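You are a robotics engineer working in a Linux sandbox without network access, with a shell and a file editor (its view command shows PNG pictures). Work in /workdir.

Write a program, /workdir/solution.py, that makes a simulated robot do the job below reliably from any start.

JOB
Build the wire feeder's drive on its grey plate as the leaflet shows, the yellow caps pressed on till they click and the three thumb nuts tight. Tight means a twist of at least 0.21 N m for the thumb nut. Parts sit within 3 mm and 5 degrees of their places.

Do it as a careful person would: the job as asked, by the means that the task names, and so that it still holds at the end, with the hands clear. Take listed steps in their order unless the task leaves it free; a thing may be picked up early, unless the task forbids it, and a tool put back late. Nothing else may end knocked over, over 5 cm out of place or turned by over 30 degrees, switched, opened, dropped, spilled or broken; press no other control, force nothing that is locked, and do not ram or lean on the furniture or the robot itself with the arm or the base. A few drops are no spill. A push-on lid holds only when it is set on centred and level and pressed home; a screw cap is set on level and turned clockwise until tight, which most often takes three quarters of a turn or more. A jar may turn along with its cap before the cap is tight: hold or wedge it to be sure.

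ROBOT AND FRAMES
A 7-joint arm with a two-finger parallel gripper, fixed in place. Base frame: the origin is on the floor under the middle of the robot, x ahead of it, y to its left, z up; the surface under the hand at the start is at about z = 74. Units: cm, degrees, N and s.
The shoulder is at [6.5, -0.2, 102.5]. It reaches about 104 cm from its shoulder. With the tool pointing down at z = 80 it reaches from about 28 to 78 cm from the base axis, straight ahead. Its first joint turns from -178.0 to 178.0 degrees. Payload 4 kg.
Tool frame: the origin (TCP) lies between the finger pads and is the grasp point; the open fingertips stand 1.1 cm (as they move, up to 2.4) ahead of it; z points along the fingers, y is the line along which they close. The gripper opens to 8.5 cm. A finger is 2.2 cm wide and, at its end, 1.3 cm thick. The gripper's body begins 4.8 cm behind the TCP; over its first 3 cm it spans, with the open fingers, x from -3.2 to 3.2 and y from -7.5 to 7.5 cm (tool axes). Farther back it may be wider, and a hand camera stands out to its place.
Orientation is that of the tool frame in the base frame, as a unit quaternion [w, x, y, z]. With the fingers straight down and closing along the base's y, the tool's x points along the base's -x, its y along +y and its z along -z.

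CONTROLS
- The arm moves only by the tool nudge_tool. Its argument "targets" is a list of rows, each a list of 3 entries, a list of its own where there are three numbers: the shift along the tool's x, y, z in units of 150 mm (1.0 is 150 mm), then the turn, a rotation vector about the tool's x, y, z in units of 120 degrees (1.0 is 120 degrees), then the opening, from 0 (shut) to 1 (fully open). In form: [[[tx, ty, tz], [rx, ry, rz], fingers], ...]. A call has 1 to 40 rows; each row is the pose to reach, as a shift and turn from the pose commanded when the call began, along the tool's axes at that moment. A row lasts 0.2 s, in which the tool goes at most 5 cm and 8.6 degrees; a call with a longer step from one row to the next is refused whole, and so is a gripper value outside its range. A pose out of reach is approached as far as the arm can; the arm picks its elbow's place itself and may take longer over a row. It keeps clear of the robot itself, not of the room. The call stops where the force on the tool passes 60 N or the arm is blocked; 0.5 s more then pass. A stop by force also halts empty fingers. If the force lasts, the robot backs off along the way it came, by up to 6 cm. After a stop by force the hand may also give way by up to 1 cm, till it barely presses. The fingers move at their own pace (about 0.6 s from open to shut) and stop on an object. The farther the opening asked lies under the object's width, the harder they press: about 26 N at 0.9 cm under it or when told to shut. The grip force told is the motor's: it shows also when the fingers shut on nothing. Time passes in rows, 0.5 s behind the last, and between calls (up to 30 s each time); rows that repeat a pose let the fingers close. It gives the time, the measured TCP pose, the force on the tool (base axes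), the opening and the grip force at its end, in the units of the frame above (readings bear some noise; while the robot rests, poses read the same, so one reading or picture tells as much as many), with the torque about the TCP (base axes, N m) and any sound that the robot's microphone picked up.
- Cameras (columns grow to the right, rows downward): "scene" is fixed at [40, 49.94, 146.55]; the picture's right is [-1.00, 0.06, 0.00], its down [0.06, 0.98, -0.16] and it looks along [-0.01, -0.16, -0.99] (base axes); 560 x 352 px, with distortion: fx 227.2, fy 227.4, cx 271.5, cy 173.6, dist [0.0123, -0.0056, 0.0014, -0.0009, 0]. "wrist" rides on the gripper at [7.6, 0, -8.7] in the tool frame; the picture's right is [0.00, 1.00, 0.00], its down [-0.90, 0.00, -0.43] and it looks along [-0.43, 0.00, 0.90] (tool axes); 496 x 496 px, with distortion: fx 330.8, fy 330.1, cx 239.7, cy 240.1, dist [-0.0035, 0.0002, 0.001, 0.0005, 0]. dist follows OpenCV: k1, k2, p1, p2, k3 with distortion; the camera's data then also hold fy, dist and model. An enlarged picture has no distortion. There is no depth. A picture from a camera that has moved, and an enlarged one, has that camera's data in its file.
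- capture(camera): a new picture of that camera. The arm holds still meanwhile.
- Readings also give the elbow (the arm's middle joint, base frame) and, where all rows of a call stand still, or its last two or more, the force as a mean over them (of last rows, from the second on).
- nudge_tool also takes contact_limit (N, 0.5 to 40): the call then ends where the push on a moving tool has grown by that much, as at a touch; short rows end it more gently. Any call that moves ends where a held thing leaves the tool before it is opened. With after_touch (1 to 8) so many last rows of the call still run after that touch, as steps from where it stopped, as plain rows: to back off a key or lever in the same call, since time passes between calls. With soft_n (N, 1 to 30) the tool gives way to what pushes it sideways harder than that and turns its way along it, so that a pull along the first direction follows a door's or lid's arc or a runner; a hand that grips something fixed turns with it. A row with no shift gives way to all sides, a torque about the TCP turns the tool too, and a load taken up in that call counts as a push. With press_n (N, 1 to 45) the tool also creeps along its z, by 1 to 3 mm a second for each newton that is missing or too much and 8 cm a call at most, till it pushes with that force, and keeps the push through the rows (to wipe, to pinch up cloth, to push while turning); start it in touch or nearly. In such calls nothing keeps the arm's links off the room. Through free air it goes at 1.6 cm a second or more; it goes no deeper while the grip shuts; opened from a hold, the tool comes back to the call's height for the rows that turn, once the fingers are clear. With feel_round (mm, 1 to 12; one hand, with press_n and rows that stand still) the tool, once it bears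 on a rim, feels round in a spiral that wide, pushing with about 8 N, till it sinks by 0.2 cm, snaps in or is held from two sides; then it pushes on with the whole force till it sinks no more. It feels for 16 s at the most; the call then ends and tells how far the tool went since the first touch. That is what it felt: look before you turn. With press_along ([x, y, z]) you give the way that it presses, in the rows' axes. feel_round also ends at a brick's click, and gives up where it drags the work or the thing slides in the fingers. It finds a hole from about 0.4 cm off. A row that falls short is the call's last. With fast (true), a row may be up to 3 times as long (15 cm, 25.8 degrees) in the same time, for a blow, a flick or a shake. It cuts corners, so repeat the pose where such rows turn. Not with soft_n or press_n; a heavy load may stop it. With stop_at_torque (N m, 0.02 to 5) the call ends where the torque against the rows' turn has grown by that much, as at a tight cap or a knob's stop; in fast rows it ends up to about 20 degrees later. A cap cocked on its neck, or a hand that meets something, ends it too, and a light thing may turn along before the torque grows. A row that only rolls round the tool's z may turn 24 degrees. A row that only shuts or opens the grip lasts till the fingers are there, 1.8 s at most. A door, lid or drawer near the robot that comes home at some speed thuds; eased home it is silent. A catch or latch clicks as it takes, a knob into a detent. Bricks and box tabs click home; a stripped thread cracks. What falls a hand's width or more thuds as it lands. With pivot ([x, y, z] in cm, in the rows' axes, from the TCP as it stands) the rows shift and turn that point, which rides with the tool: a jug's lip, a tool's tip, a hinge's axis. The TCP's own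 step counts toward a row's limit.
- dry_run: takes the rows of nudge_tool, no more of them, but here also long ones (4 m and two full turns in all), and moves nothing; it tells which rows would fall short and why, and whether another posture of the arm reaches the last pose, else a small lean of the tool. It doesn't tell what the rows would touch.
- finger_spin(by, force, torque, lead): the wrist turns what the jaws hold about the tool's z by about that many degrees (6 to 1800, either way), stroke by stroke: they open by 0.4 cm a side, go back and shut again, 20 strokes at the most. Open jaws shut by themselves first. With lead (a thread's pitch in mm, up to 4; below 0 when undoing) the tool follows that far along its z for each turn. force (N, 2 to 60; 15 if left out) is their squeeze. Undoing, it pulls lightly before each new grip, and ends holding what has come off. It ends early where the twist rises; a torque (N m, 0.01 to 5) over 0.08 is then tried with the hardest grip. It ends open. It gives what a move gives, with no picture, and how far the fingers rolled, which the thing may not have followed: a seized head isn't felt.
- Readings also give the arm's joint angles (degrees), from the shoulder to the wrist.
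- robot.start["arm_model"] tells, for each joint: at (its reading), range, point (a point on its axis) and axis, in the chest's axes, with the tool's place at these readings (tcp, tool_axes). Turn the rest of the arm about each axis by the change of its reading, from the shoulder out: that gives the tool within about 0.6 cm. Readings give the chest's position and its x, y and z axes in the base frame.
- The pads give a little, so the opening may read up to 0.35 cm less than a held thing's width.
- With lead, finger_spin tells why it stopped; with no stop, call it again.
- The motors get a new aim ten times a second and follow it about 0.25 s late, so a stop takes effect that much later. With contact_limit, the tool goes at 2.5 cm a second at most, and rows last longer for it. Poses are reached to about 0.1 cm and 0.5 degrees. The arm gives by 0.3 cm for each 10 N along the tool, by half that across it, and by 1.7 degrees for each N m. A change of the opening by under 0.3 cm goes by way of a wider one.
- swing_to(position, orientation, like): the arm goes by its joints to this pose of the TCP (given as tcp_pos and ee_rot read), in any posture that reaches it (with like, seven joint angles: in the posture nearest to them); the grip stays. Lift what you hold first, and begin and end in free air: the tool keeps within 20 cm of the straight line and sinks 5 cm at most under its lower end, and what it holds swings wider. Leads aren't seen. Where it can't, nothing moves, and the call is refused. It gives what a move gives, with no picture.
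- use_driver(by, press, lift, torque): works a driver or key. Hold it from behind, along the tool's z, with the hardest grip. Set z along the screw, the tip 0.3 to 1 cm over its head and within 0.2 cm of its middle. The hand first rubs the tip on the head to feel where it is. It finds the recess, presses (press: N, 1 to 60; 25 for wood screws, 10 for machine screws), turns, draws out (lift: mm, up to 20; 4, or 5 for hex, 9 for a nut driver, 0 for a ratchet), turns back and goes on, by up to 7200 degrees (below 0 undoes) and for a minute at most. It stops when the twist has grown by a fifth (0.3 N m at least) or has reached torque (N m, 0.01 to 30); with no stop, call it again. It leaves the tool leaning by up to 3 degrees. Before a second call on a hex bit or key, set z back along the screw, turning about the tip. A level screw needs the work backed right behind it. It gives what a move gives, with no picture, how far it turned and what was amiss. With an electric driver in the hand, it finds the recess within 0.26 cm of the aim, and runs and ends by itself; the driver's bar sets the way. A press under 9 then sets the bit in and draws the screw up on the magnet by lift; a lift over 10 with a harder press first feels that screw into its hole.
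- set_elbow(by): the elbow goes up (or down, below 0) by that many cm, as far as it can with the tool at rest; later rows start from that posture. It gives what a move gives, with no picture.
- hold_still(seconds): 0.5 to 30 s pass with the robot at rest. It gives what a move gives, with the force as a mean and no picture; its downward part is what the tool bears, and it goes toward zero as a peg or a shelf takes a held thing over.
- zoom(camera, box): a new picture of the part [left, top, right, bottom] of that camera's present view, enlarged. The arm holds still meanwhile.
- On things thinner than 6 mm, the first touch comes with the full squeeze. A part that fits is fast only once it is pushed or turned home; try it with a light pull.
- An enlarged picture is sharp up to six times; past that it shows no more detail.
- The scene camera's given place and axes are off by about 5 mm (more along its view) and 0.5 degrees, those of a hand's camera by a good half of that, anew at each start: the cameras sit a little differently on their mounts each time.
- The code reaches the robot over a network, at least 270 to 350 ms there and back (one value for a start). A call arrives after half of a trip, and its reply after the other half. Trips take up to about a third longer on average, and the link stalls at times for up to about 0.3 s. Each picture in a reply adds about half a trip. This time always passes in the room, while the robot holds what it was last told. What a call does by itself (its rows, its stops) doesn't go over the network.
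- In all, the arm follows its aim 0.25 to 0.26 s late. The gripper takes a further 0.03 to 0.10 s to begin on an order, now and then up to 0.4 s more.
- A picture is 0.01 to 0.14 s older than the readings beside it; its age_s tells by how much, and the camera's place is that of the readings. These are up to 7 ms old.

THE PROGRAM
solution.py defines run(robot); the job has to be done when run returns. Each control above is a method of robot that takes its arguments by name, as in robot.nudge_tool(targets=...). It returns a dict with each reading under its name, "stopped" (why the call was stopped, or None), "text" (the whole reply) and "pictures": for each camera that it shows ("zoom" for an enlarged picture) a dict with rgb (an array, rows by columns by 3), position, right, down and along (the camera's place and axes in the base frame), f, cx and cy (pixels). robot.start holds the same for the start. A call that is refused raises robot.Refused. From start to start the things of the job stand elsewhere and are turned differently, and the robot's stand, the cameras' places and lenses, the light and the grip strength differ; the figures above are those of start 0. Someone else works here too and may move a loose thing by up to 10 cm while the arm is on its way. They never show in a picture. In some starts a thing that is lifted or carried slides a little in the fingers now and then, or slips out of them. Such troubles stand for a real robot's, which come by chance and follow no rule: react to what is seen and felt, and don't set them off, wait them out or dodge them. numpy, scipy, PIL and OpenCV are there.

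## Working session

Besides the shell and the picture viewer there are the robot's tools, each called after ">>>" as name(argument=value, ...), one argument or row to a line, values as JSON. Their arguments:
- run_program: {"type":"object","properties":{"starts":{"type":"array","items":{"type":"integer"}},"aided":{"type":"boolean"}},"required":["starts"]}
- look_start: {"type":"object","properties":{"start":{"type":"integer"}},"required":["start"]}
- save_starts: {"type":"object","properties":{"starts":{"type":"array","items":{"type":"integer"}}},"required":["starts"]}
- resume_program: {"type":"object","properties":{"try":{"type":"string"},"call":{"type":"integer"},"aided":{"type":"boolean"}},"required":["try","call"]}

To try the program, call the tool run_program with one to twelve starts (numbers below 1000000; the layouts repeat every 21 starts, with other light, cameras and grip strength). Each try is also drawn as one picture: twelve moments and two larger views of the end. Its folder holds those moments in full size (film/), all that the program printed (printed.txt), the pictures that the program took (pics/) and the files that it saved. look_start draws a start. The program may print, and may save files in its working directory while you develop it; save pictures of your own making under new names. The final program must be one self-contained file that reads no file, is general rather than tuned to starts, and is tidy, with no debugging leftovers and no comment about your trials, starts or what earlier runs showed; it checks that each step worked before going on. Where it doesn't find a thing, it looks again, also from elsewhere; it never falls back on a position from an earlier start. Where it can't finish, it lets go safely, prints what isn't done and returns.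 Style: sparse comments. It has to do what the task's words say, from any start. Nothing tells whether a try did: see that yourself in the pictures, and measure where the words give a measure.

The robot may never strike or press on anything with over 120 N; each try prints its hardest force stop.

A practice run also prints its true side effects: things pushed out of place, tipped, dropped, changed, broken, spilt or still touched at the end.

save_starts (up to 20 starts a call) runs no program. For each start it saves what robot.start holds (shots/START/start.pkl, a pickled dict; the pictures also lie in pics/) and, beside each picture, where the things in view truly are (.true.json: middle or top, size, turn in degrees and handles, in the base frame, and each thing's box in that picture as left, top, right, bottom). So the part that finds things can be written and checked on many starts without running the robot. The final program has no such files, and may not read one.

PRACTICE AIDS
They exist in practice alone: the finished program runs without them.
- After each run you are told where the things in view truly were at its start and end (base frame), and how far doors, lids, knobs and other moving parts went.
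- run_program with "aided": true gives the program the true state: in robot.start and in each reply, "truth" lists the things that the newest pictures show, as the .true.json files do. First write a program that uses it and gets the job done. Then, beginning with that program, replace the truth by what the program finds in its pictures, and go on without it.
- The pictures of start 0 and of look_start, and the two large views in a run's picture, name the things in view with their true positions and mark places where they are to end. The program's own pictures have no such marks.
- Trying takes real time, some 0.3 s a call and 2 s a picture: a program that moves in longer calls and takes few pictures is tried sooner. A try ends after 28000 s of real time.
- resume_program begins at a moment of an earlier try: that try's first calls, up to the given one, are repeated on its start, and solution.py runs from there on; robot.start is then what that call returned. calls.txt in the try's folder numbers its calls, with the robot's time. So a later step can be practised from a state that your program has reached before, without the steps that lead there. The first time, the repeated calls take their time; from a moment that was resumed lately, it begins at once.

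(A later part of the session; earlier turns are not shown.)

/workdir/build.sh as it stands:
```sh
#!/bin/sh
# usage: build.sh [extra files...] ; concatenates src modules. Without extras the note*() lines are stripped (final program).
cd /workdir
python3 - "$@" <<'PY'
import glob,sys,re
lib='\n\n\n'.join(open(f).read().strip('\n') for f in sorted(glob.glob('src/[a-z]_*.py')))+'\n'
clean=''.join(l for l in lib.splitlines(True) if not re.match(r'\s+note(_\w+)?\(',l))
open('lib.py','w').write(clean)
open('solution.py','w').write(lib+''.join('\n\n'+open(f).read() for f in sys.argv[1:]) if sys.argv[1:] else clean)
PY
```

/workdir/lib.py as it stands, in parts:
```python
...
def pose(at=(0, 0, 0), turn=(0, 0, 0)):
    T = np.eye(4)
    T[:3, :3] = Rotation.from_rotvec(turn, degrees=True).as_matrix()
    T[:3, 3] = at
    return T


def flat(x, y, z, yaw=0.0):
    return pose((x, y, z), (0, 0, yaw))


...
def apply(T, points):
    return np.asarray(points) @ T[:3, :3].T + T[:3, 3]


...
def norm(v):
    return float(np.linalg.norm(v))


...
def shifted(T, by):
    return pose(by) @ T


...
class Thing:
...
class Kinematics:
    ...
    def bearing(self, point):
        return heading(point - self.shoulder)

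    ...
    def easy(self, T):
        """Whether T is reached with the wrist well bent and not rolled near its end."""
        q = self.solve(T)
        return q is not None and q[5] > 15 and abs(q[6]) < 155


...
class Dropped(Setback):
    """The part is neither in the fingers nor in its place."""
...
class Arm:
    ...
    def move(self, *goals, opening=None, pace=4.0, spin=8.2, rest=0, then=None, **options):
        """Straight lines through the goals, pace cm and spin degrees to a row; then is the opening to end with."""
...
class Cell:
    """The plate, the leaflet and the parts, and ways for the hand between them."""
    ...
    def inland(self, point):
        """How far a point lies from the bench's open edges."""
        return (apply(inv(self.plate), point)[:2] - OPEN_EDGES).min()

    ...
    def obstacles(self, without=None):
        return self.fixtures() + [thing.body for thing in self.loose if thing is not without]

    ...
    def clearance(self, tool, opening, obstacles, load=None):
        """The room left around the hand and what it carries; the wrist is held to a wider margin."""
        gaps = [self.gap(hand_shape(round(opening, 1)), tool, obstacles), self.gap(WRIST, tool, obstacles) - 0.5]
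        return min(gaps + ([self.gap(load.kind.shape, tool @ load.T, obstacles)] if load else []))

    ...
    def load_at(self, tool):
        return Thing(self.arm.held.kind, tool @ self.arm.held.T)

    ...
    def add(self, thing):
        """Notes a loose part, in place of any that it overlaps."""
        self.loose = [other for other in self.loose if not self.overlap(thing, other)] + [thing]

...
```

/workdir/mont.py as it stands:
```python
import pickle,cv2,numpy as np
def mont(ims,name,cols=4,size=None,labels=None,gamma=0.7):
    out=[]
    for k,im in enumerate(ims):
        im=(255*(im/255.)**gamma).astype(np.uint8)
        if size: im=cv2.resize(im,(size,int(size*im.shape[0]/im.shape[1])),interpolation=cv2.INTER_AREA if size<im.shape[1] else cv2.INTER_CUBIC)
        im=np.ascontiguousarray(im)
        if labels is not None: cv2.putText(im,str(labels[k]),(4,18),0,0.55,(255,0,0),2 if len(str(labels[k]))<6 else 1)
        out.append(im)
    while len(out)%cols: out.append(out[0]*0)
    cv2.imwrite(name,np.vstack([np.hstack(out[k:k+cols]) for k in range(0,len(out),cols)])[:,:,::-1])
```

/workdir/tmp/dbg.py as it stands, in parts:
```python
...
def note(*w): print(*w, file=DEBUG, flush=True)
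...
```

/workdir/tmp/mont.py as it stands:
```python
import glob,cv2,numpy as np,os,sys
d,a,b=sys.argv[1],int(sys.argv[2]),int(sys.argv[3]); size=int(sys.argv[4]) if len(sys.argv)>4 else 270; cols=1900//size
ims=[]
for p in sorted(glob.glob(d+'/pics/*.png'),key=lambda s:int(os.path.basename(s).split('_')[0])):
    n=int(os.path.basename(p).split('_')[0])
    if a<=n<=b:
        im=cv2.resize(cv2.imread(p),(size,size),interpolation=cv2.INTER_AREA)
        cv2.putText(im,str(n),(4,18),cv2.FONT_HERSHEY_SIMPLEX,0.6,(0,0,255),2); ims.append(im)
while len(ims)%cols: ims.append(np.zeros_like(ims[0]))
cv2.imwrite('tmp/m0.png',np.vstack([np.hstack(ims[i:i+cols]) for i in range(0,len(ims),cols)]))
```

View /workdir/tmp/m0.png

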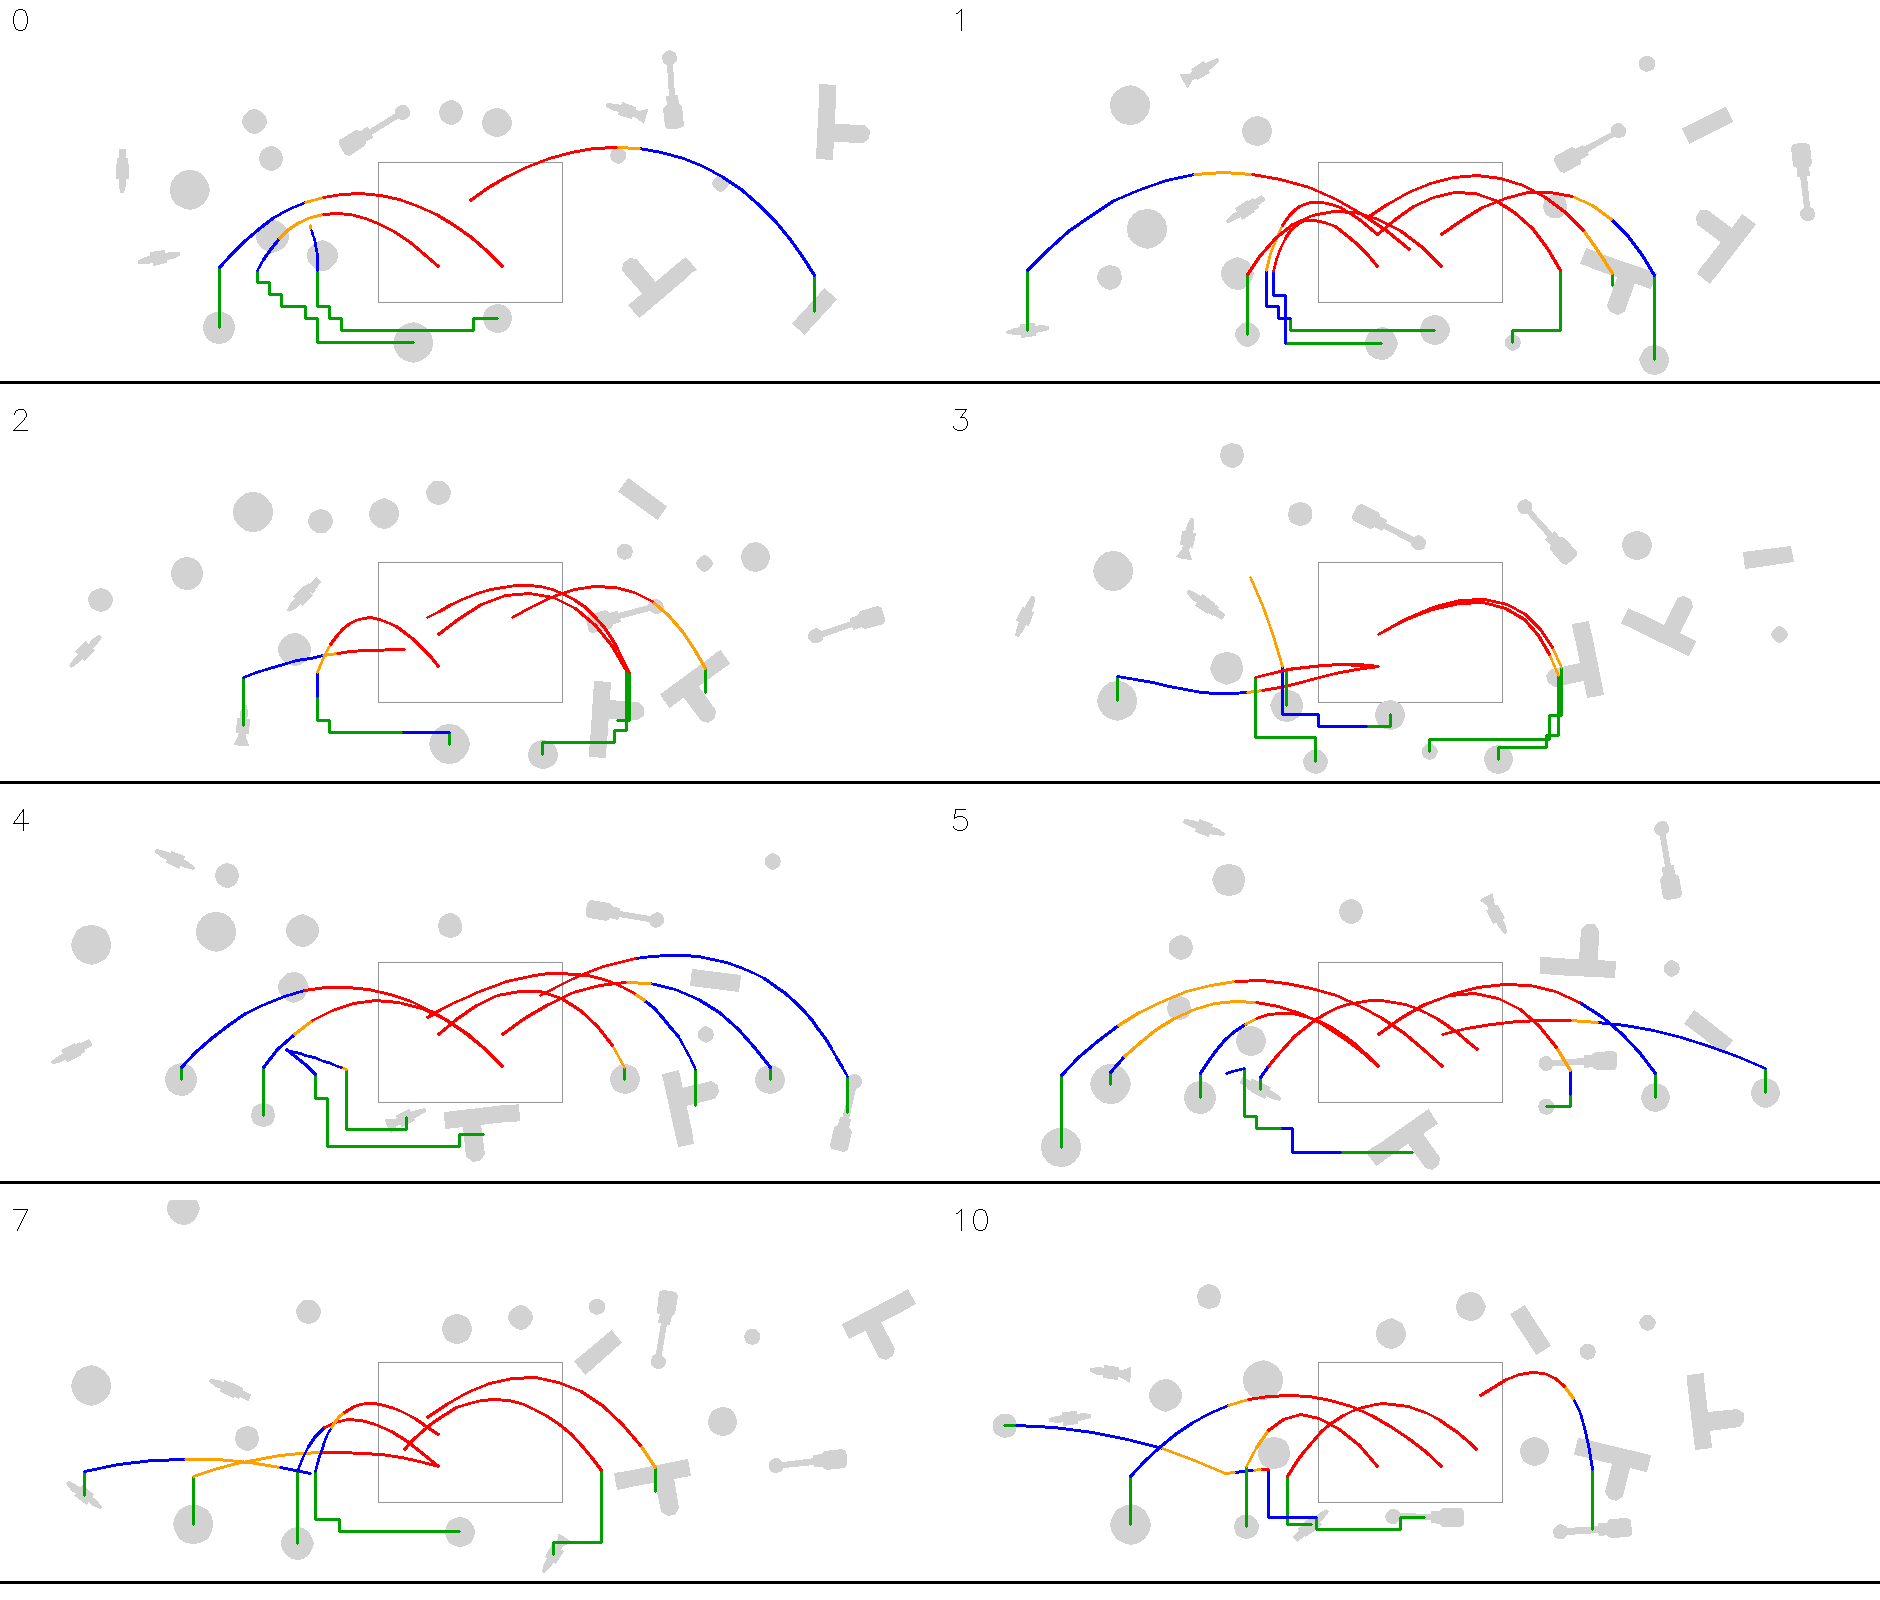

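```bash
cd /workdir; cat > tmp/stress2.py <<'E'
RATE = 0.5
_travel = Cell.travel
STATE = dict(rng=None, done=set())
def travel(self, goal, again=True):
    arm = self.arm
    if STATE['rng'] is None: STATE['rng'] = np.random.default_rng(int(arm.lens['rgb'].sum()))
    rng, k = STATE['rng'], len(self.fitted)
    if arm.held and k not in STATE['done']:
        STATE['done'].add(k)
        here = self.load_at(arm.aim).middle
        others = sorted([t for t in self.loose if self.inland(t.middle) > 14], key=lambda t: norm(t.middle - here))[:3]
        if rng.random() < RATE and others:
            other = others[rng.integers(len(others))]
            for _ in range(20):
                sk = apply(other.T, other.kind.shape.skin)
                a = rng.uniform(0, 2 * np.pi)
                spot = sk[rng.integers(len(sk))] + rng.uniform(0, 1.0 + min(2, arm.held.kind.shape.radius)) * np.array([np.cos(a), np.sin(a), 0])
                T = shifted(arm.aim, (spot - here) * (1, 1, 0))
                T = shifted(flat(0, 0, 0, self.kin.bearing(spot) - self.kin.bearing(here)) @ pose(-spot * (1, 1, 0)) @ T, spot * (1, 1, 0))
                for _ in range(30):
                    if self.clearance(T, arm.width + 1.5, self.obstacles(), arm.held) > 1.5 and self.load_at(T).bottom > self.table + 2: break
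                    T = shifted(T, 0.5 * Z)
                if self.kin.easy(T) and self.load_at(T).bottom < self.table + 7.5 and self.inland(spot) > 12:
                    _travel(self, T)
                    held, arm.held = arm.held, None
                    load = Thing(held.kind, arm.aim @ held.T)
                    note('TESTDROP', arm.robot.n, held.kind.name, load.middle, round(load.bottom - self.table, 1), 'by', other.kind.name, other.middle)
                    arm.move(arm.aim, opening=min(8.5, arm.width + 1.5), rest=3)
                    raise Dropped('test drop')
    _travel(self, goal, again)
Cell.travel = travel
E
./build.sh tmp/dbg.py tmp/stress2.py
```

```text
(no output)
```

>>> run_program(
  starts=[0,1,3,5,10,18],
  aided=true,
)

```text
start 0: the program ran to its end; ended at 3794 s after 1351 calls; force stops 0; side effects: none; picture: runs/039_start0/film.png
truly, at the start (base frame, cm): brass pinion middle [18.0, 46.4, 75.3], turned 135.0 degrees; drive gear middle [18.4, 30.6, 75.0], turned -48.0 degrees; grooved drive roll middle [15.3, 52.5, 75.0], turned 62.0 degrees; drive gear middle [12.0, 63.9, 75.0], turned 81.0 degrees; grooved drive roll middle [2.5, 49.1, 75.0], turned 180.0 degrees; inlet guide middle [57.7, 32.3, 76.0], turned 118.0 degrees; centre guide middle [3.3, 60.6, 76.0], turned -34.0 degrees; outlet guide middle [7.8, 71.5, 76.0], turned 44.0 degrees; pressure arm middle [45.5, 15.7, 76.5], turned 175.0 degrees; pressure roll middle [28.0, 25.3, 75.0], turned 148.0 degrees; tension lever middle [33.9, 52.9, 75.1], turned 76.0 degrees; pressure arm middle [75.9, 12.0, 76.5], turned 43.0 degrees; pressure roll middle [45.2, 42.7, 75.0], turned 158.0 degrees; tension lever middle [63.6, 30.2, 75.1],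 turned 139.0 degrees; pivot bridge middle [56.7, -2.1, 74.5], turned 3.0 degrees; retaining cap middle [59.6, 17.6, 74.8], turned 67.0 degrees
truly, at the end (base frame, cm): brass pinion middle [29.1, 31.2, 82.3], turned -55.0 degrees; drive gear middle [27.4, 35.1, 82.0], turned 15.0 degrees; grooved drive roll middle [27.3, 35.1, 84.0], turned -58.0 degrees; drive gear middle [33.0, 29.5, 82.0], turned 100.0 degrees; grooved drive roll middle [33.0, 29.5, 84.0], turned 35.0 degrees; inlet guide middle [25.8, 39.6, 83.0], turned -45.0 degrees; centre guide middle [31.6, 33.8, 83.0], turned 135.0 degrees; outlet guide middle [37.6, 27.8, 83.0], turned -45.0 degrees; pressure arm middle [30.6, 40.3, 83.5], turned -45.0 degrees; pressure roll middle [35.8, 32.2, 84.0], turned -5.0 degrees; tension lever middle [30.2, 44.7, 82.1], turned 135.0 degrees; pressure arm middle [38.2, 32.7, 83.5], turned -45.0 degrees; pressure roll middle [30.1, 37.9, 84.0], turned 173.0 degrees; tension lever middle [42.6, 32.3, 82.1], turned -45.0 degrees; pivot bridge middle [36.0, 38.1, 83.3], turned -45.0 degrees; retaining cap middle [35.8, 32.2, 85.8], turned 83.0 degrees
Setback: the gear slipped out of the fingers.
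Setback: test drop.
Setback: test drop.
Setback: test drop.
Setback: test drop.
Setback: the pressure roll slipped out of the fingers.
Setback: test drop.
Setback: the cap slipped out of the fingers.
Setback: the cap slipped out of the fingers.
Setback: test drop.
Setback: test drop.
Setback: the lever slipped out of the fingers.
Setback: the lever slipped out of the fingers.
Setback: the fingers missed the lever.
Setback: test drop.
A thumb nut is tight at 0.35 N m.
Setback: test drop.
Setback: the nut slipped out of the fingers.
A thumb nut is tight at 0.32 N m.
A thumb nut is tight at 0.31 N m.
The drive is built: all parts are seated, both caps have clicked and the three nuts are tight.

start 1: the program ran to its end; ended at 1378 s after 639 calls; force stops 0; side effects: fd cap0 on the floor; picture: runs/039_start1/film.png
truly, at the start (base frame, cm): brass pinion middle [32.0, 61.3, 75.3], turned -55.0 degrees; drive gear middle [23.2, 74.8, 75.0], turned -12.0 degrees; grooved drive roll middle [24.3, 31.6, 75.0], turned 129.0 degrees; drive gear middle [13.7, 62.4, 75.0], turned 142.0 degrees; grooved drive roll middle [17.7, 50.5, 75.0], turned 38.0 degrees; inlet guide middle [32.6, 71.6, 76.0], turned -13.0 degrees; centre guide middle [-5.8, 64.0, 76.0], turned 141.0 degrees; outlet guide middle [24.2, 55.4, 76.0], turned -12.0 degrees; pressure arm middle [50.0, 16.2, 76.5], turned -65.0 degrees; pressure roll middle [30.3, 28.0, 75.0], turned 113.0 degrees; tension lever middle [75.7, 8.0, 75.1], turned -39.0 degrees; pressure arm middle [63.0, 11.6, 76.5], turned -172.0 degrees; pressure roll middle [47.0, 6.0, 75.0], turned 153.0 degrees; tension lever middle [60.3, 30.4, 75.1], turned 75.0 degrees; pivot bridge middle [72.6, 22.0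, 74.5], turned -18.0 degrees; retaining cap middle [72.7, 32.8, 74.8], turned 33.0 degrees
truly, at the end (base frame, cm): brass pinion middle [32.7, 34.7, 82.3], turned 4.0 degrees; drive gear middle [36.6, 33.0, 82.0], turned -58.0 degrees; grooved drive roll middle [30.9, 38.6, 84.0], turned -166.0 degrees; drive gear middle [30.9, 38.6, 82.0], turned 166.0 degrees; grooved drive roll middle [36.6, 33.0, 84.0], turned 99.0 degrees; inlet guide middle [29.3, 43.0, 83.0], turned -45.0 degrees; centre guide middle [35.2, 37.3, 83.0], turned 135.0 degrees; outlet guide middle [41.1, 31.3, 83.0], turned -45.0 degrees; pressure arm middle [34.2, 43.8, 83.5], turned -45.0 degrees; pressure roll middle [33.6, 41.4, 84.0], turned -52.0 degrees; tension lever middle [75.7, 8.0, 75.1], turned -39.0 degrees; pressure arm middle [41.8, 36.3, 83.5], turned -44.0 degrees; pressure roll middle [39.3, 35.7, 84.0], turned -177.0 degrees; tension lever middle [60.5, 30.4, 75.1], turned 74.0 degrees; pivot bridge middle [39.5, 41.6, 83.4], turned 135.0 degrees; retaining cap middle [33.6, 41.4, 85.8], turned 157.0 degrees
Setback: test drop.
Setback: test drop.
Setback: test drop.
Stopped: no cap was found. Not fitted: cap, lever, lever, nut, nut, nut.

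start 3: the program ran to its end; ended at 3061 s after 1126 calls; force stops 0; side effects: none; picture: runs/039_start3/film.png
truly, at the start (base frame, cm): brass pinion middle [45.3, 8.7, 75.3], turned -6.0 degrees; drive gear middle [33.6, 45.8, 75.0], turned -158.0 degrees; grooved drive roll middle [35.0, 27.1, 75.0], turned 135.0 degrees; drive gear middle [22.5, 34.0, 75.0], turned -142.0 degrees; grooved drive roll middle [37.0, 18.6, 75.0], turned -12.0 degrees; inlet guide middle [43.1, 42.1, 76.0], turned 34.0 degrees; centre guide middle [21.8, 49.6, 76.0], turned -158.0 degrees; outlet guide middle [38.8, 34.6, 76.0], turned -81.0 degrees; pressure arm middle [65.9, -2.9, 76.5], turned -124.0 degrees; pressure roll middle [82.2, 1.7, 75.0], turned 142.0 degrees; tension lever middle [75.4, 11.1, 75.1], turned 176.0 degrees; pressure arm middle [78.5, -7.2, 76.5], turned 109.0 degrees; pressure roll middle [51.0, -4.9, 75.0], turned -142.0 degrees; tension lever middle [61.9, 25.0, 75.1], turned 19.0 degrees; pivot bridge middle [92.7, -10.9, 74.5], turned 143.0 degrees; retaining cap middle [45.6, 1.9, 74.8], turned 130.0 degrees
truly, at the end (base frame, cm): brass pinion middle [50.3, 10.0, 82.3], turned -92.0 degrees; drive gear middle [54.2, 8.2, 82.0], turned 135.0 degrees; grooved drive roll middle [48.5, 13.9, 84.0], turned 90.0 degrees; drive gear middle [48.6, 13.9, 82.0], turned 139.0 degrees; grooved drive roll middle [54.2, 8.3, 84.0], turned 78.0 degrees; inlet guide middle [47.0, 18.3, 83.0], turned -45.0 degrees; centre guide middle [52.8, 12.5, 83.0], turned 135.0 degrees; outlet guide middle [58.8, 6.6, 83.0], turned -45.0 degrees; pressure arm middle [51.9, 19.1, 83.5], turned -45.0 degrees; pressure roll middle [57.0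, 11.0, 84.0], turned -173.0 degrees; tension lever middle [63.8, 11.0, 82.1], turned -45.0 degrees; pressure arm middle [59.4, 11.5, 83.5], turned -46.0 degrees; pressure roll middle [51.3, 16.6, 84.0], turned -89.0 degrees; tension lever middle [51.3, 23.5, 82.1], turned 135.0 degrees; pivot bridge middle [57.2, 16.9, 83.3], turned 136.0 degrees; retaining cap middle [51.3, 16.6, 85.8], turned 131.0 degrees
Setback: test drop.
Setback: test drop.
Setback: the drive roll slipped out of the fingers.
Setback: test drop.
Setback: test drop.
Setback: test drop.
Setback: the lever slipped out of the fingers.
Setback: the lever slipped out of the fingers.
A thumb nut is tight at 0.34 N m.
A thumb nut is tight at 0.39 N m.
A thumb nut is tight at 0.32 N m.
The drive is built: all parts are seated, both caps have clicked and the three nuts are tight.

start 5: the program ran to its end; ended at 983 s after 396 calls; force stops 0; side effects: none; picture: runs/039_start5/film.png
truly, at the start (base frame, cm): brass pinion middle [32.5, 48.7, 75.3], turned -141.0 degrees; drive gear middle [16.3, 57.2, 75.0], turned 26.0 degrees; grooved drive roll middle [23.0, 48.1, 75.0], turned -112.0 degrees; drive gear middle [6.3, 56.0, 75.0], turned -57.0 degrees; grooved drive roll middle [44.8, 64.8, 75.0], turned 174.0 degrees; inlet guide middle [65.3, 38.1, 76.0], turned -107.0 degrees; centre guide middle [47.2, 71.6, 76.0], turned -63.0 degrees; outlet guide middle [29.1, 43.5, 76.0], turned 109.0 degrees; pressure arm middle [36.9, 24.5, 76.5], turned -10.0 degrees; pressure roll middle [63.3, 7.8, 75.0], turned -50.0 degrees; tension lever middle [85.3, 27.9, 75.1], turned 144.0 degrees; pressure arm middle [69.5, 27.7, 76.5], turned 132.0 degrees; pressure roll middle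 [73.4, -1.5, 75.0], turned -65.0 degrees; tension lever middle [59.6, 17.8, 75.1], turned -132.0 degrees; pivot bridge middle [73.8, 8.9, 74.5], turned 97.0 degrees; retaining cap middle [76.1, 17.8, 74.8], turned -45.0 degrees
truly, at the end (base frame, cm): brass pinion middle [43.3, 31.2, 82.3], turned 115.0 degrees; drive gear middle [41.5, 35.1, 82.0], turned -68.0 degrees; grooved drive roll middle [23.0, 48.1, 75.0], turned -112.0 degrees; grooved drive roll middle [44.8, 64.8, 75.0], turned 174.0 degrees; inlet guide middle [40.0, 39.5, 83.0], turned -45.0 degrees; centre guide middle [45.7, 33.7, 83.0], turned -45.0 degrees; outlet guide middle [49.5, 49.8, 74.8], turned 152.0 degrees; pressure arm middle [36.9, 24.5, 76.5], turned -10.0 degrees; pressure roll middle [63.3, 7.8, 75.0], turned -50.0 degrees; tension lever middle [85.3, 27.9, 75.1], turned 144.0 degrees; pressure arm middle [69.5, 27.7, 76.5], turned 132.0 degrees; pressure roll middle [73.4, -1.5, 75.0], turned -65.0 degrees; tension lever middle [59.6, 17.8, 75.1], turned -132.0 degrees; pivot bridge middle [73.8, 8.9, 74.5], turned 97.0 degrees; retaining cap middle [76.1, 17.8, 74.8], turned -45.0 degrees; thumb nut middle [28.9, 57.9, 75.1], turned 100.0 degrees
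Setback: test drop.
Setback: test drop.
Setback: test drop.
Setback: the outlet guide can't be grasped where it lies.
Setback: the outlet guide can't be grasped where it lies.
Setback: the outlet guide can't be grasped where it lies.
Setback: the outlet guide can't be grasped where it lies.
Setback: the outlet guide can't be grasped where it lies.
Setback: the outlet guide can't be grasped where it lies.
Setback: the outlet guide can't be grasped where it lies.
Setback: the outlet guide can't be grasped where it lies.
Setback: the outlet guide can't be grasped where it lies.
Setback: the outlet guide can't be grasped where it lies.
Setback: the outlet guide can't be grasped where it lies.
Setback: the outlet guide can't be grasped where it lies.
Setback: the outlet guide can't be grasped where it lies.
Setback: the outlet guide can't be grasped where it lies.
Setback: the outlet guide can't be grasped where it lies.
Setback: the outlet guide can't be grasped where it lies.
Setback: the outlet guide can't be grasped where it lies.
Setback: the outlet guide can't be grasped where it lies.
Setback: the outlet guide can't be grasped where it lies.
Setback: the outlet guide can't be grasped where it lies.
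Setback: the outlet guide can't be grasped where it lies.
Setback: the outlet guide can't be grasped where it lies.
Stopped: the outlet guide can't be grasped where it lies. Not fitted: outlet guide, drive roll, drive roll, red arm, blue arm, bridge, pressure roll, pressure roll, cap, cap, lever, lever, nut, nut, nut.

start 10: the program ran to its end; ended at 2847 s after 1063 calls; force stops 0; side effects: none; picture: runs/039_start10/film.png
truly, at the start (base frame, cm): brass pinion middle [70.8, 4.0, 75.3], turned 102.0 degrees; drive gear middle [65.0, 19.8, 75.0], turned -94.0 degrees; grooved drive roll middle [63.0, 32.1, 75.0], turned 58.0 degrees; drive gear middle [46.9, 36.4, 75.0], turned 1.0 degrees; grooved drive roll middle [55.8, 18.5, 75.0], turned 125.0 degrees; inlet guide middle [65.9, 39.0, 76.0], turned 83.0 degrees; centre guide middle [60.2, 44.0, 76.0], turned 96.0 degrees; outlet guide middle [46.8, 13.9, 76.0], turned 131.0 degrees; pressure arm middle [53.5, -23.3, 76.5], turned -103.0 degrees; pressure roll middle [56.1, -14.1, 75.0], turned 97.0 degrees; tension lever middle [47.8, -0.3, 75.1], turned 179.0 degrees; pressure arm middle [61.3, -36.9, 76.5], turned 7.0 degrees; pressure roll middle [74.1, -6.1, 75.0], turned 22.0 degrees; tension lever middle [46.2, -21.3, 75.1], turned -177.0 degrees; pivot bridge middle [71.2, -13.5, 74.5], turned 33.0 degrees; retaining cap middle [68.6, -20.8, 74.8], turned 10.0 degrees
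truly, at the end (base frame, cm): brass pinion middle [52.7, 1.5, 82.3], turned 92.0 degrees; drive gear middle [54.1, 5.5, 82.0], turned -69.0 degrees; grooved drive roll middle [54.1, -2.5, 84.0], turned -19.0 degrees; drive gear middle [54.1, -2.5, 82.0], turned -119.0 degrees; grooved drive roll middle [54.2, 5.5, 84.0], turned -80.0 degrees; inlet guide middle [56.2, 9.7, 83.0], turned -90.0 degrees; centre guide middle [56.2, 1.5, 83.0], turned -90.0 degrees; outlet guide middle [56.2, -6.9, 83.0], turned -90.0 degrees; pressure arm middle [60.2, 6.9, 83.5], turned -90.0 degrees; pressure roll middle [58.1, 5.5, 84.0], turned 172.0 degrees; tension lever middle [62.9, -7.3, 82.1], turned -90.0 degrees; pressure arm middle [60.1, -3.9, 83.5], turned -91.0 degrees; pressure roll middle [58.1, -2.5, 84.0], turned 22.0 degrees; tension lever middle [63.0, 10.3, 82.1], turned -90.0 degrees; pivot bridge middle [62.4, 1.6, 83.3], turned -91.0 degrees; retaining cap middle [58.1, 5.5, 85.8], turned 28.0 degrees
Setback: the fingers missed the pinion.
Setback: test drop.
Setback: the inlet guide isn't seen in its place.
Setback: the outlet guide didn't go on.
Setback: test drop.
Setback: test drop.
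Setback: test drop.
The arm ended short of its goal and goes on from there.
Setback: test drop.
A thumb nut is tight at 0.32 N m.
Setback: the nut slipped out of the fingers.
A thumb nut is tight at 0.37 N m.
A thumb nut is tight at 0.34 N m.
The drive is built: all parts are seated, both caps have clicked and the three nuts are tight.

start 18: the program ran to its end; ended at 2483 s after 1027 calls; force stops 0; side effects: none; picture: runs/039_start18/film.png
truly, at the start (base frame, cm): brass pinion middle [20.8, 48.0, 75.3], turned -42.0 degrees; drive gear middle [11.3, 64.5, 75.0], turned 111.0 degrees; grooved drive roll middle [24.1, 35.4, 75.0], turned -23.0 degrees; drive gear middle [22.6, 69.8, 75.0], turned 103.0 degrees; grooved drive roll middle [4.7, 55.5, 75.0], turned 173.0 degrees; inlet guide middle [26.5, 75.5, 76.0], turned 161.0 degrees; centre guide middle [19.2, 57.7, 76.0], turned 77.0 degrees; outlet guide middle [39.6, 66.0, 76.0], turned 23.0 degrees; pressure arm middle [51.8, 21.4, 76.5], turned -27.0 degrees; pressure roll middle [40.0, 18.1, 75.0], turned -165.0 degrees; tension lever middle [29.8, 27.1, 75.1], turned 63.0 degrees; pressure arm middle [61.9, 7.7, 76.5], turned 13.0 degrees; pressure roll middle [75.5, 18.2, 75.0], turned -73.0 degrees; tension lever middle [57.6, 36.0, 75.1], turned -4.0 degrees; pivot bridge middle [67.3, 25.5, 74.5], turned -121.0 degrees; retaining cap middle [70.7, 3.5, 74.8], turned 129.0 degrees
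truly, at the end (base frame, cm): brass pinion middle [32.6, 34.8, 82.3], turned 161.0 degrees; drive gear middle [36.5, 33.0, 82.0], turned 130.0 degrees; grooved drive roll middle [30.9, 38.6, 84.0], turned -109.0 degrees; drive gear middle [30.8, 38.6, 82.0], turned 142.0 degrees; grooved drive roll middle [36.6, 33.0, 84.0], turned -116.0 degrees; inlet guide middle [29.3, 43.1, 83.0], turned -45.0 degrees; centre guide middle [35.2, 37.3, 83.0], turned -45.0 degrees; outlet guide middle [41.1, 31.3, 83.0], turned -45.0 degrees; pressure arm middle [34.1, 43.8, 83.5], turned -45.0 degrees; pressure roll middle [33.6, 41.4, 84.0], turned -171.0 degrees; tension lever middle [33.7, 48.2, 82.1], turned -45.0 degrees; pressure arm middle [41.7, 36.3, 83.5], turned -45.0 degrees; pressure roll middle [39.3, 35.7, 84.0], turned -44.0 degrees; tension lever middle [46.1, 35.8, 82.1], turned -45.0 degrees; pivot bridge middle [39.6, 41.6, 83.3], turned -45.0 degrees; retaining cap middle [39.3, 35.8, 85.8], turned 171.0 degrees
Setback: test drop.
Setback: the fingers missed the pinion.
Setback: test drop.
Setback: test drop.
Setback: test drop.
Setback: test drop.
Setback: test drop.
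A thumb nut is tight at 0.36 N m.
A thumb nut is tight at 0.31 N m.
A thumb nut is tight at 0.34 N m.
The drive is built: all parts are seated, both caps have clicked and the three nuts are tight.
```

```bash
cd /workdir; cp tmp/v6_solution.py solution.py; echo ---5; grep -n "TESTDROP" -A40 runs/039_start5/debug.txt | tail -45 | cut -c1-220; echo; python3 tmp/mont.py runs/039_start5 420 470 470; ls runs/039_start5/pics | tail -12
```

```text
---5
261-   [317 759.0] nudge_tool {'targets': 4} tcp [31.14, 53.72, 80.25] F [0.8, 1.2, 1.0] w 5.18 q [82, 64, -11, 67, 57, 79, 2]  
262-grasp centre guide [34.54  51.024 74.752] 59 [0. 0. 1.] 1.56 3.2 [ 59.986  60.526  78.447   3.647   9.394 -21.216]
263-   [319 766.1] nudge_tool {'targets': 24} tcp [37.55, 53.4, 87.34] F [0.0, -0.3, 0.1] w 3.2 q [52, 61, -20, 41, 13, 89, -26]  
--
313:TESTDROP 369 outlet guide [51.645 50.867 79.79 ] 3.8 by nut [52.792 51.133 75.062]
314-   [370 869.9] nudge_tool {'targets': 4} tcp [51.52, 50.82, 82.66] F [0.3, -0.7, 0.3] w 3.14 q [44, 65, -15, 40, 14, 77, 42]  
315-DROPPED test drop [-8.034 16.175  1.657]
316-   [371 871.1] nudge_tool {'targets': 2} tcp [51.63, 50.74, 88.72] F [-1.1, -0.7, -1.0] w 3.14 q [44, 62, -15, 33, 14, 85, 43]  
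317-   [373 875.2] nudge_tool {'targets': 14} tcp [45.28, 33.54, 105.09] F [0.1, 0.9, -0.2] w 8.52 q [35, 18, -8, 85, 3, 61, -3]  
318-ON PLATE None None
319-   [376 879.0] nudge_tool {'targets': 9} tcp [50.82, 50.13, 105.8] F [-0.5, -0.2, -0.3] w 8.52 q [45, 42, -8, 45, 6, 78, -3]  
320-examine 378 [49.796 49.67  73.997] ('outlet guide', 85)
321-grasp nut [52.792 51.133 73.997] 0 [0. 0. 1.] 2.9 4.5 [ 47.385  69.877  76.929   0.001  -0.    -17.385]
322-   [380 913.8] nudge_tool {'targets': 9} tcp [53.08, 51.67, 86.28] F [0.4, 1.2, 2.8] w 4.52 q [47, 66, -4, 29, 4, 85, -19]  
323-close look [ 0.065  0.013 -0.   ] [-0. -0.  0.] 0.88
324-   [382 916.5] nudge_tool {'targets': 1} tcp [53.34, 51.52, 83.35] F [0.6, 0.7, 0.6] w 4.52 q [46, 67, -4, 31, 4, 82, -18]  
325-   [383 921.8] nudge_tool {'targets': 22, 'contact_limit': 5} tcp [53.64, 51.36, 77.07] F [0.0, 0.2, 0.0] w 4.52 q [46, 71, -4, 35, 4, 74, -18]  
326-   [384 924.0] nudge_tool {'targets': 2} tcp [53.65, 51.38, 77.12] F [-0.7, -0.1, 1.7] w 2.77 q [46, 71, -4, 34, 4, 75, -18]  
327-width 2.77 2.9
328-   [385 925.0] nudge_tool {'targets': 1} tcp [53.63, 51.36, 77.69] F [-1.0, 0.5, -1.3] w 2.77 q [46, 70, -4, 34, 4, 75, -18]  
329-set down [-20.   0.  -7.] [0. 0. 1.]
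330-   [388 940.5] nudge_tool {'targets': 18} tcp [32.21, 48.37, 81.24] F [0.5, -0.5, -1.0] w 2.77 q [55, 47, -11, 82, 10, 52, -7]  
331-   [391 944.2] nudge_tool {'targets': 1, 'contact_limit': 3} tcp [32.04, 48.57, 77.64] F [-0.3, 0.3, -0.2] w 2.77 q [56, 50, -10, 83, 11, 48, -8]  
332-   [392 946.3] nudge_tool {'targets': 6, 'contact_limit': 3} tcp [32.04, 48.6, 77.12] F [0.5, 0.2, 0.3] w 2.77 q [56, 51, -10, 83, 11, 47, -8] STOP stopped in row 6: the force on the tool changed by as much as was as
333-   [393 947.7] nudge_tool {'targets': 2} tcp [32.04, 48.6, 77.11] F [-0.5, -0.8, -0.8] w 4.01 q [56, 51, -10, 83, 11, 47, -8]  
334-   [394 949.3] nudge_tool {'targets': 4} tcp [32.01, 48.64, 81.16] F [0.0, -0.3, -0.1] w 4.01 q [56, 47, -11, 82, 10, 52, -7]  
335-SETBACK the outlet guide can't be grasped where it lies [-20.289   0.839   0.161]
336-SETBACK the outlet guide can't be grasped where it lies [-20.289   0.839   0.161]
337-SETBACK the outlet guide can't be grasped where it lies [-20.289   0.839   0.161]
338-SETBACK the outlet guide can't be grasped where it lies [-20.289   0.839   0.161]
339-SETBACK the outlet guide can't be grasped where it lies [-20.289   0.839   0.161]
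340-SETBACK the outlet guide can't be grasped where it lies [-20.289   0.839   0.161]
341-SETBACK the outlet guide can't be grasped where it lies [-20.289   0.839   0.161]
342-SETBACK the outlet guide can't be grasped where it lies [-20.289   0.839   0.161]
343-SETBACK the outlet guide can't be grasped where it lies [-20.289   0.839   0.161]
344-SETBACK the outlet guide can't be grasped where it lies [-20.289   0.839   0.161]
345-SETBACK the outlet guide can't be grasped where it lies [-20.289   0.839   0.161]
346-SETBACK the outlet guide can't be grasped where it lies [-20.289   0.839   0.161]
347-SETBACK the outlet guide can't be grasped where it lies [-20.289   0.839   0.161]
348-SETBACK the outlet guide can't be grasped where it lies [-20.289   0.839   0.161]
349-SETBACK the outlet guide can't be grasped where it lies [-20.289   0.839   0.161]
350-SETBACK the outlet guide can't be grasped where it lies [-20.289   0.839   0.161]
351-SETBACK the outlet guide can't be grasped where it lies [-20.289   0.839   0.161]
352-SETBACK the outlet guide can't be grasped where it lies [-20.289   0.839   0.161]
353-SETBACK the outlet guide can't be grasped where it lies [-20.289   0.839   0.161]

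424_zoom.json
424_zoom.png
427_zoom.json
427_zoom.png
428_zoom.json
428_zoom.png
432_zoom.json
432_zoom.png
440_zoom.json
440_zoom.png
441_zoom.json
441_zoom.png
```

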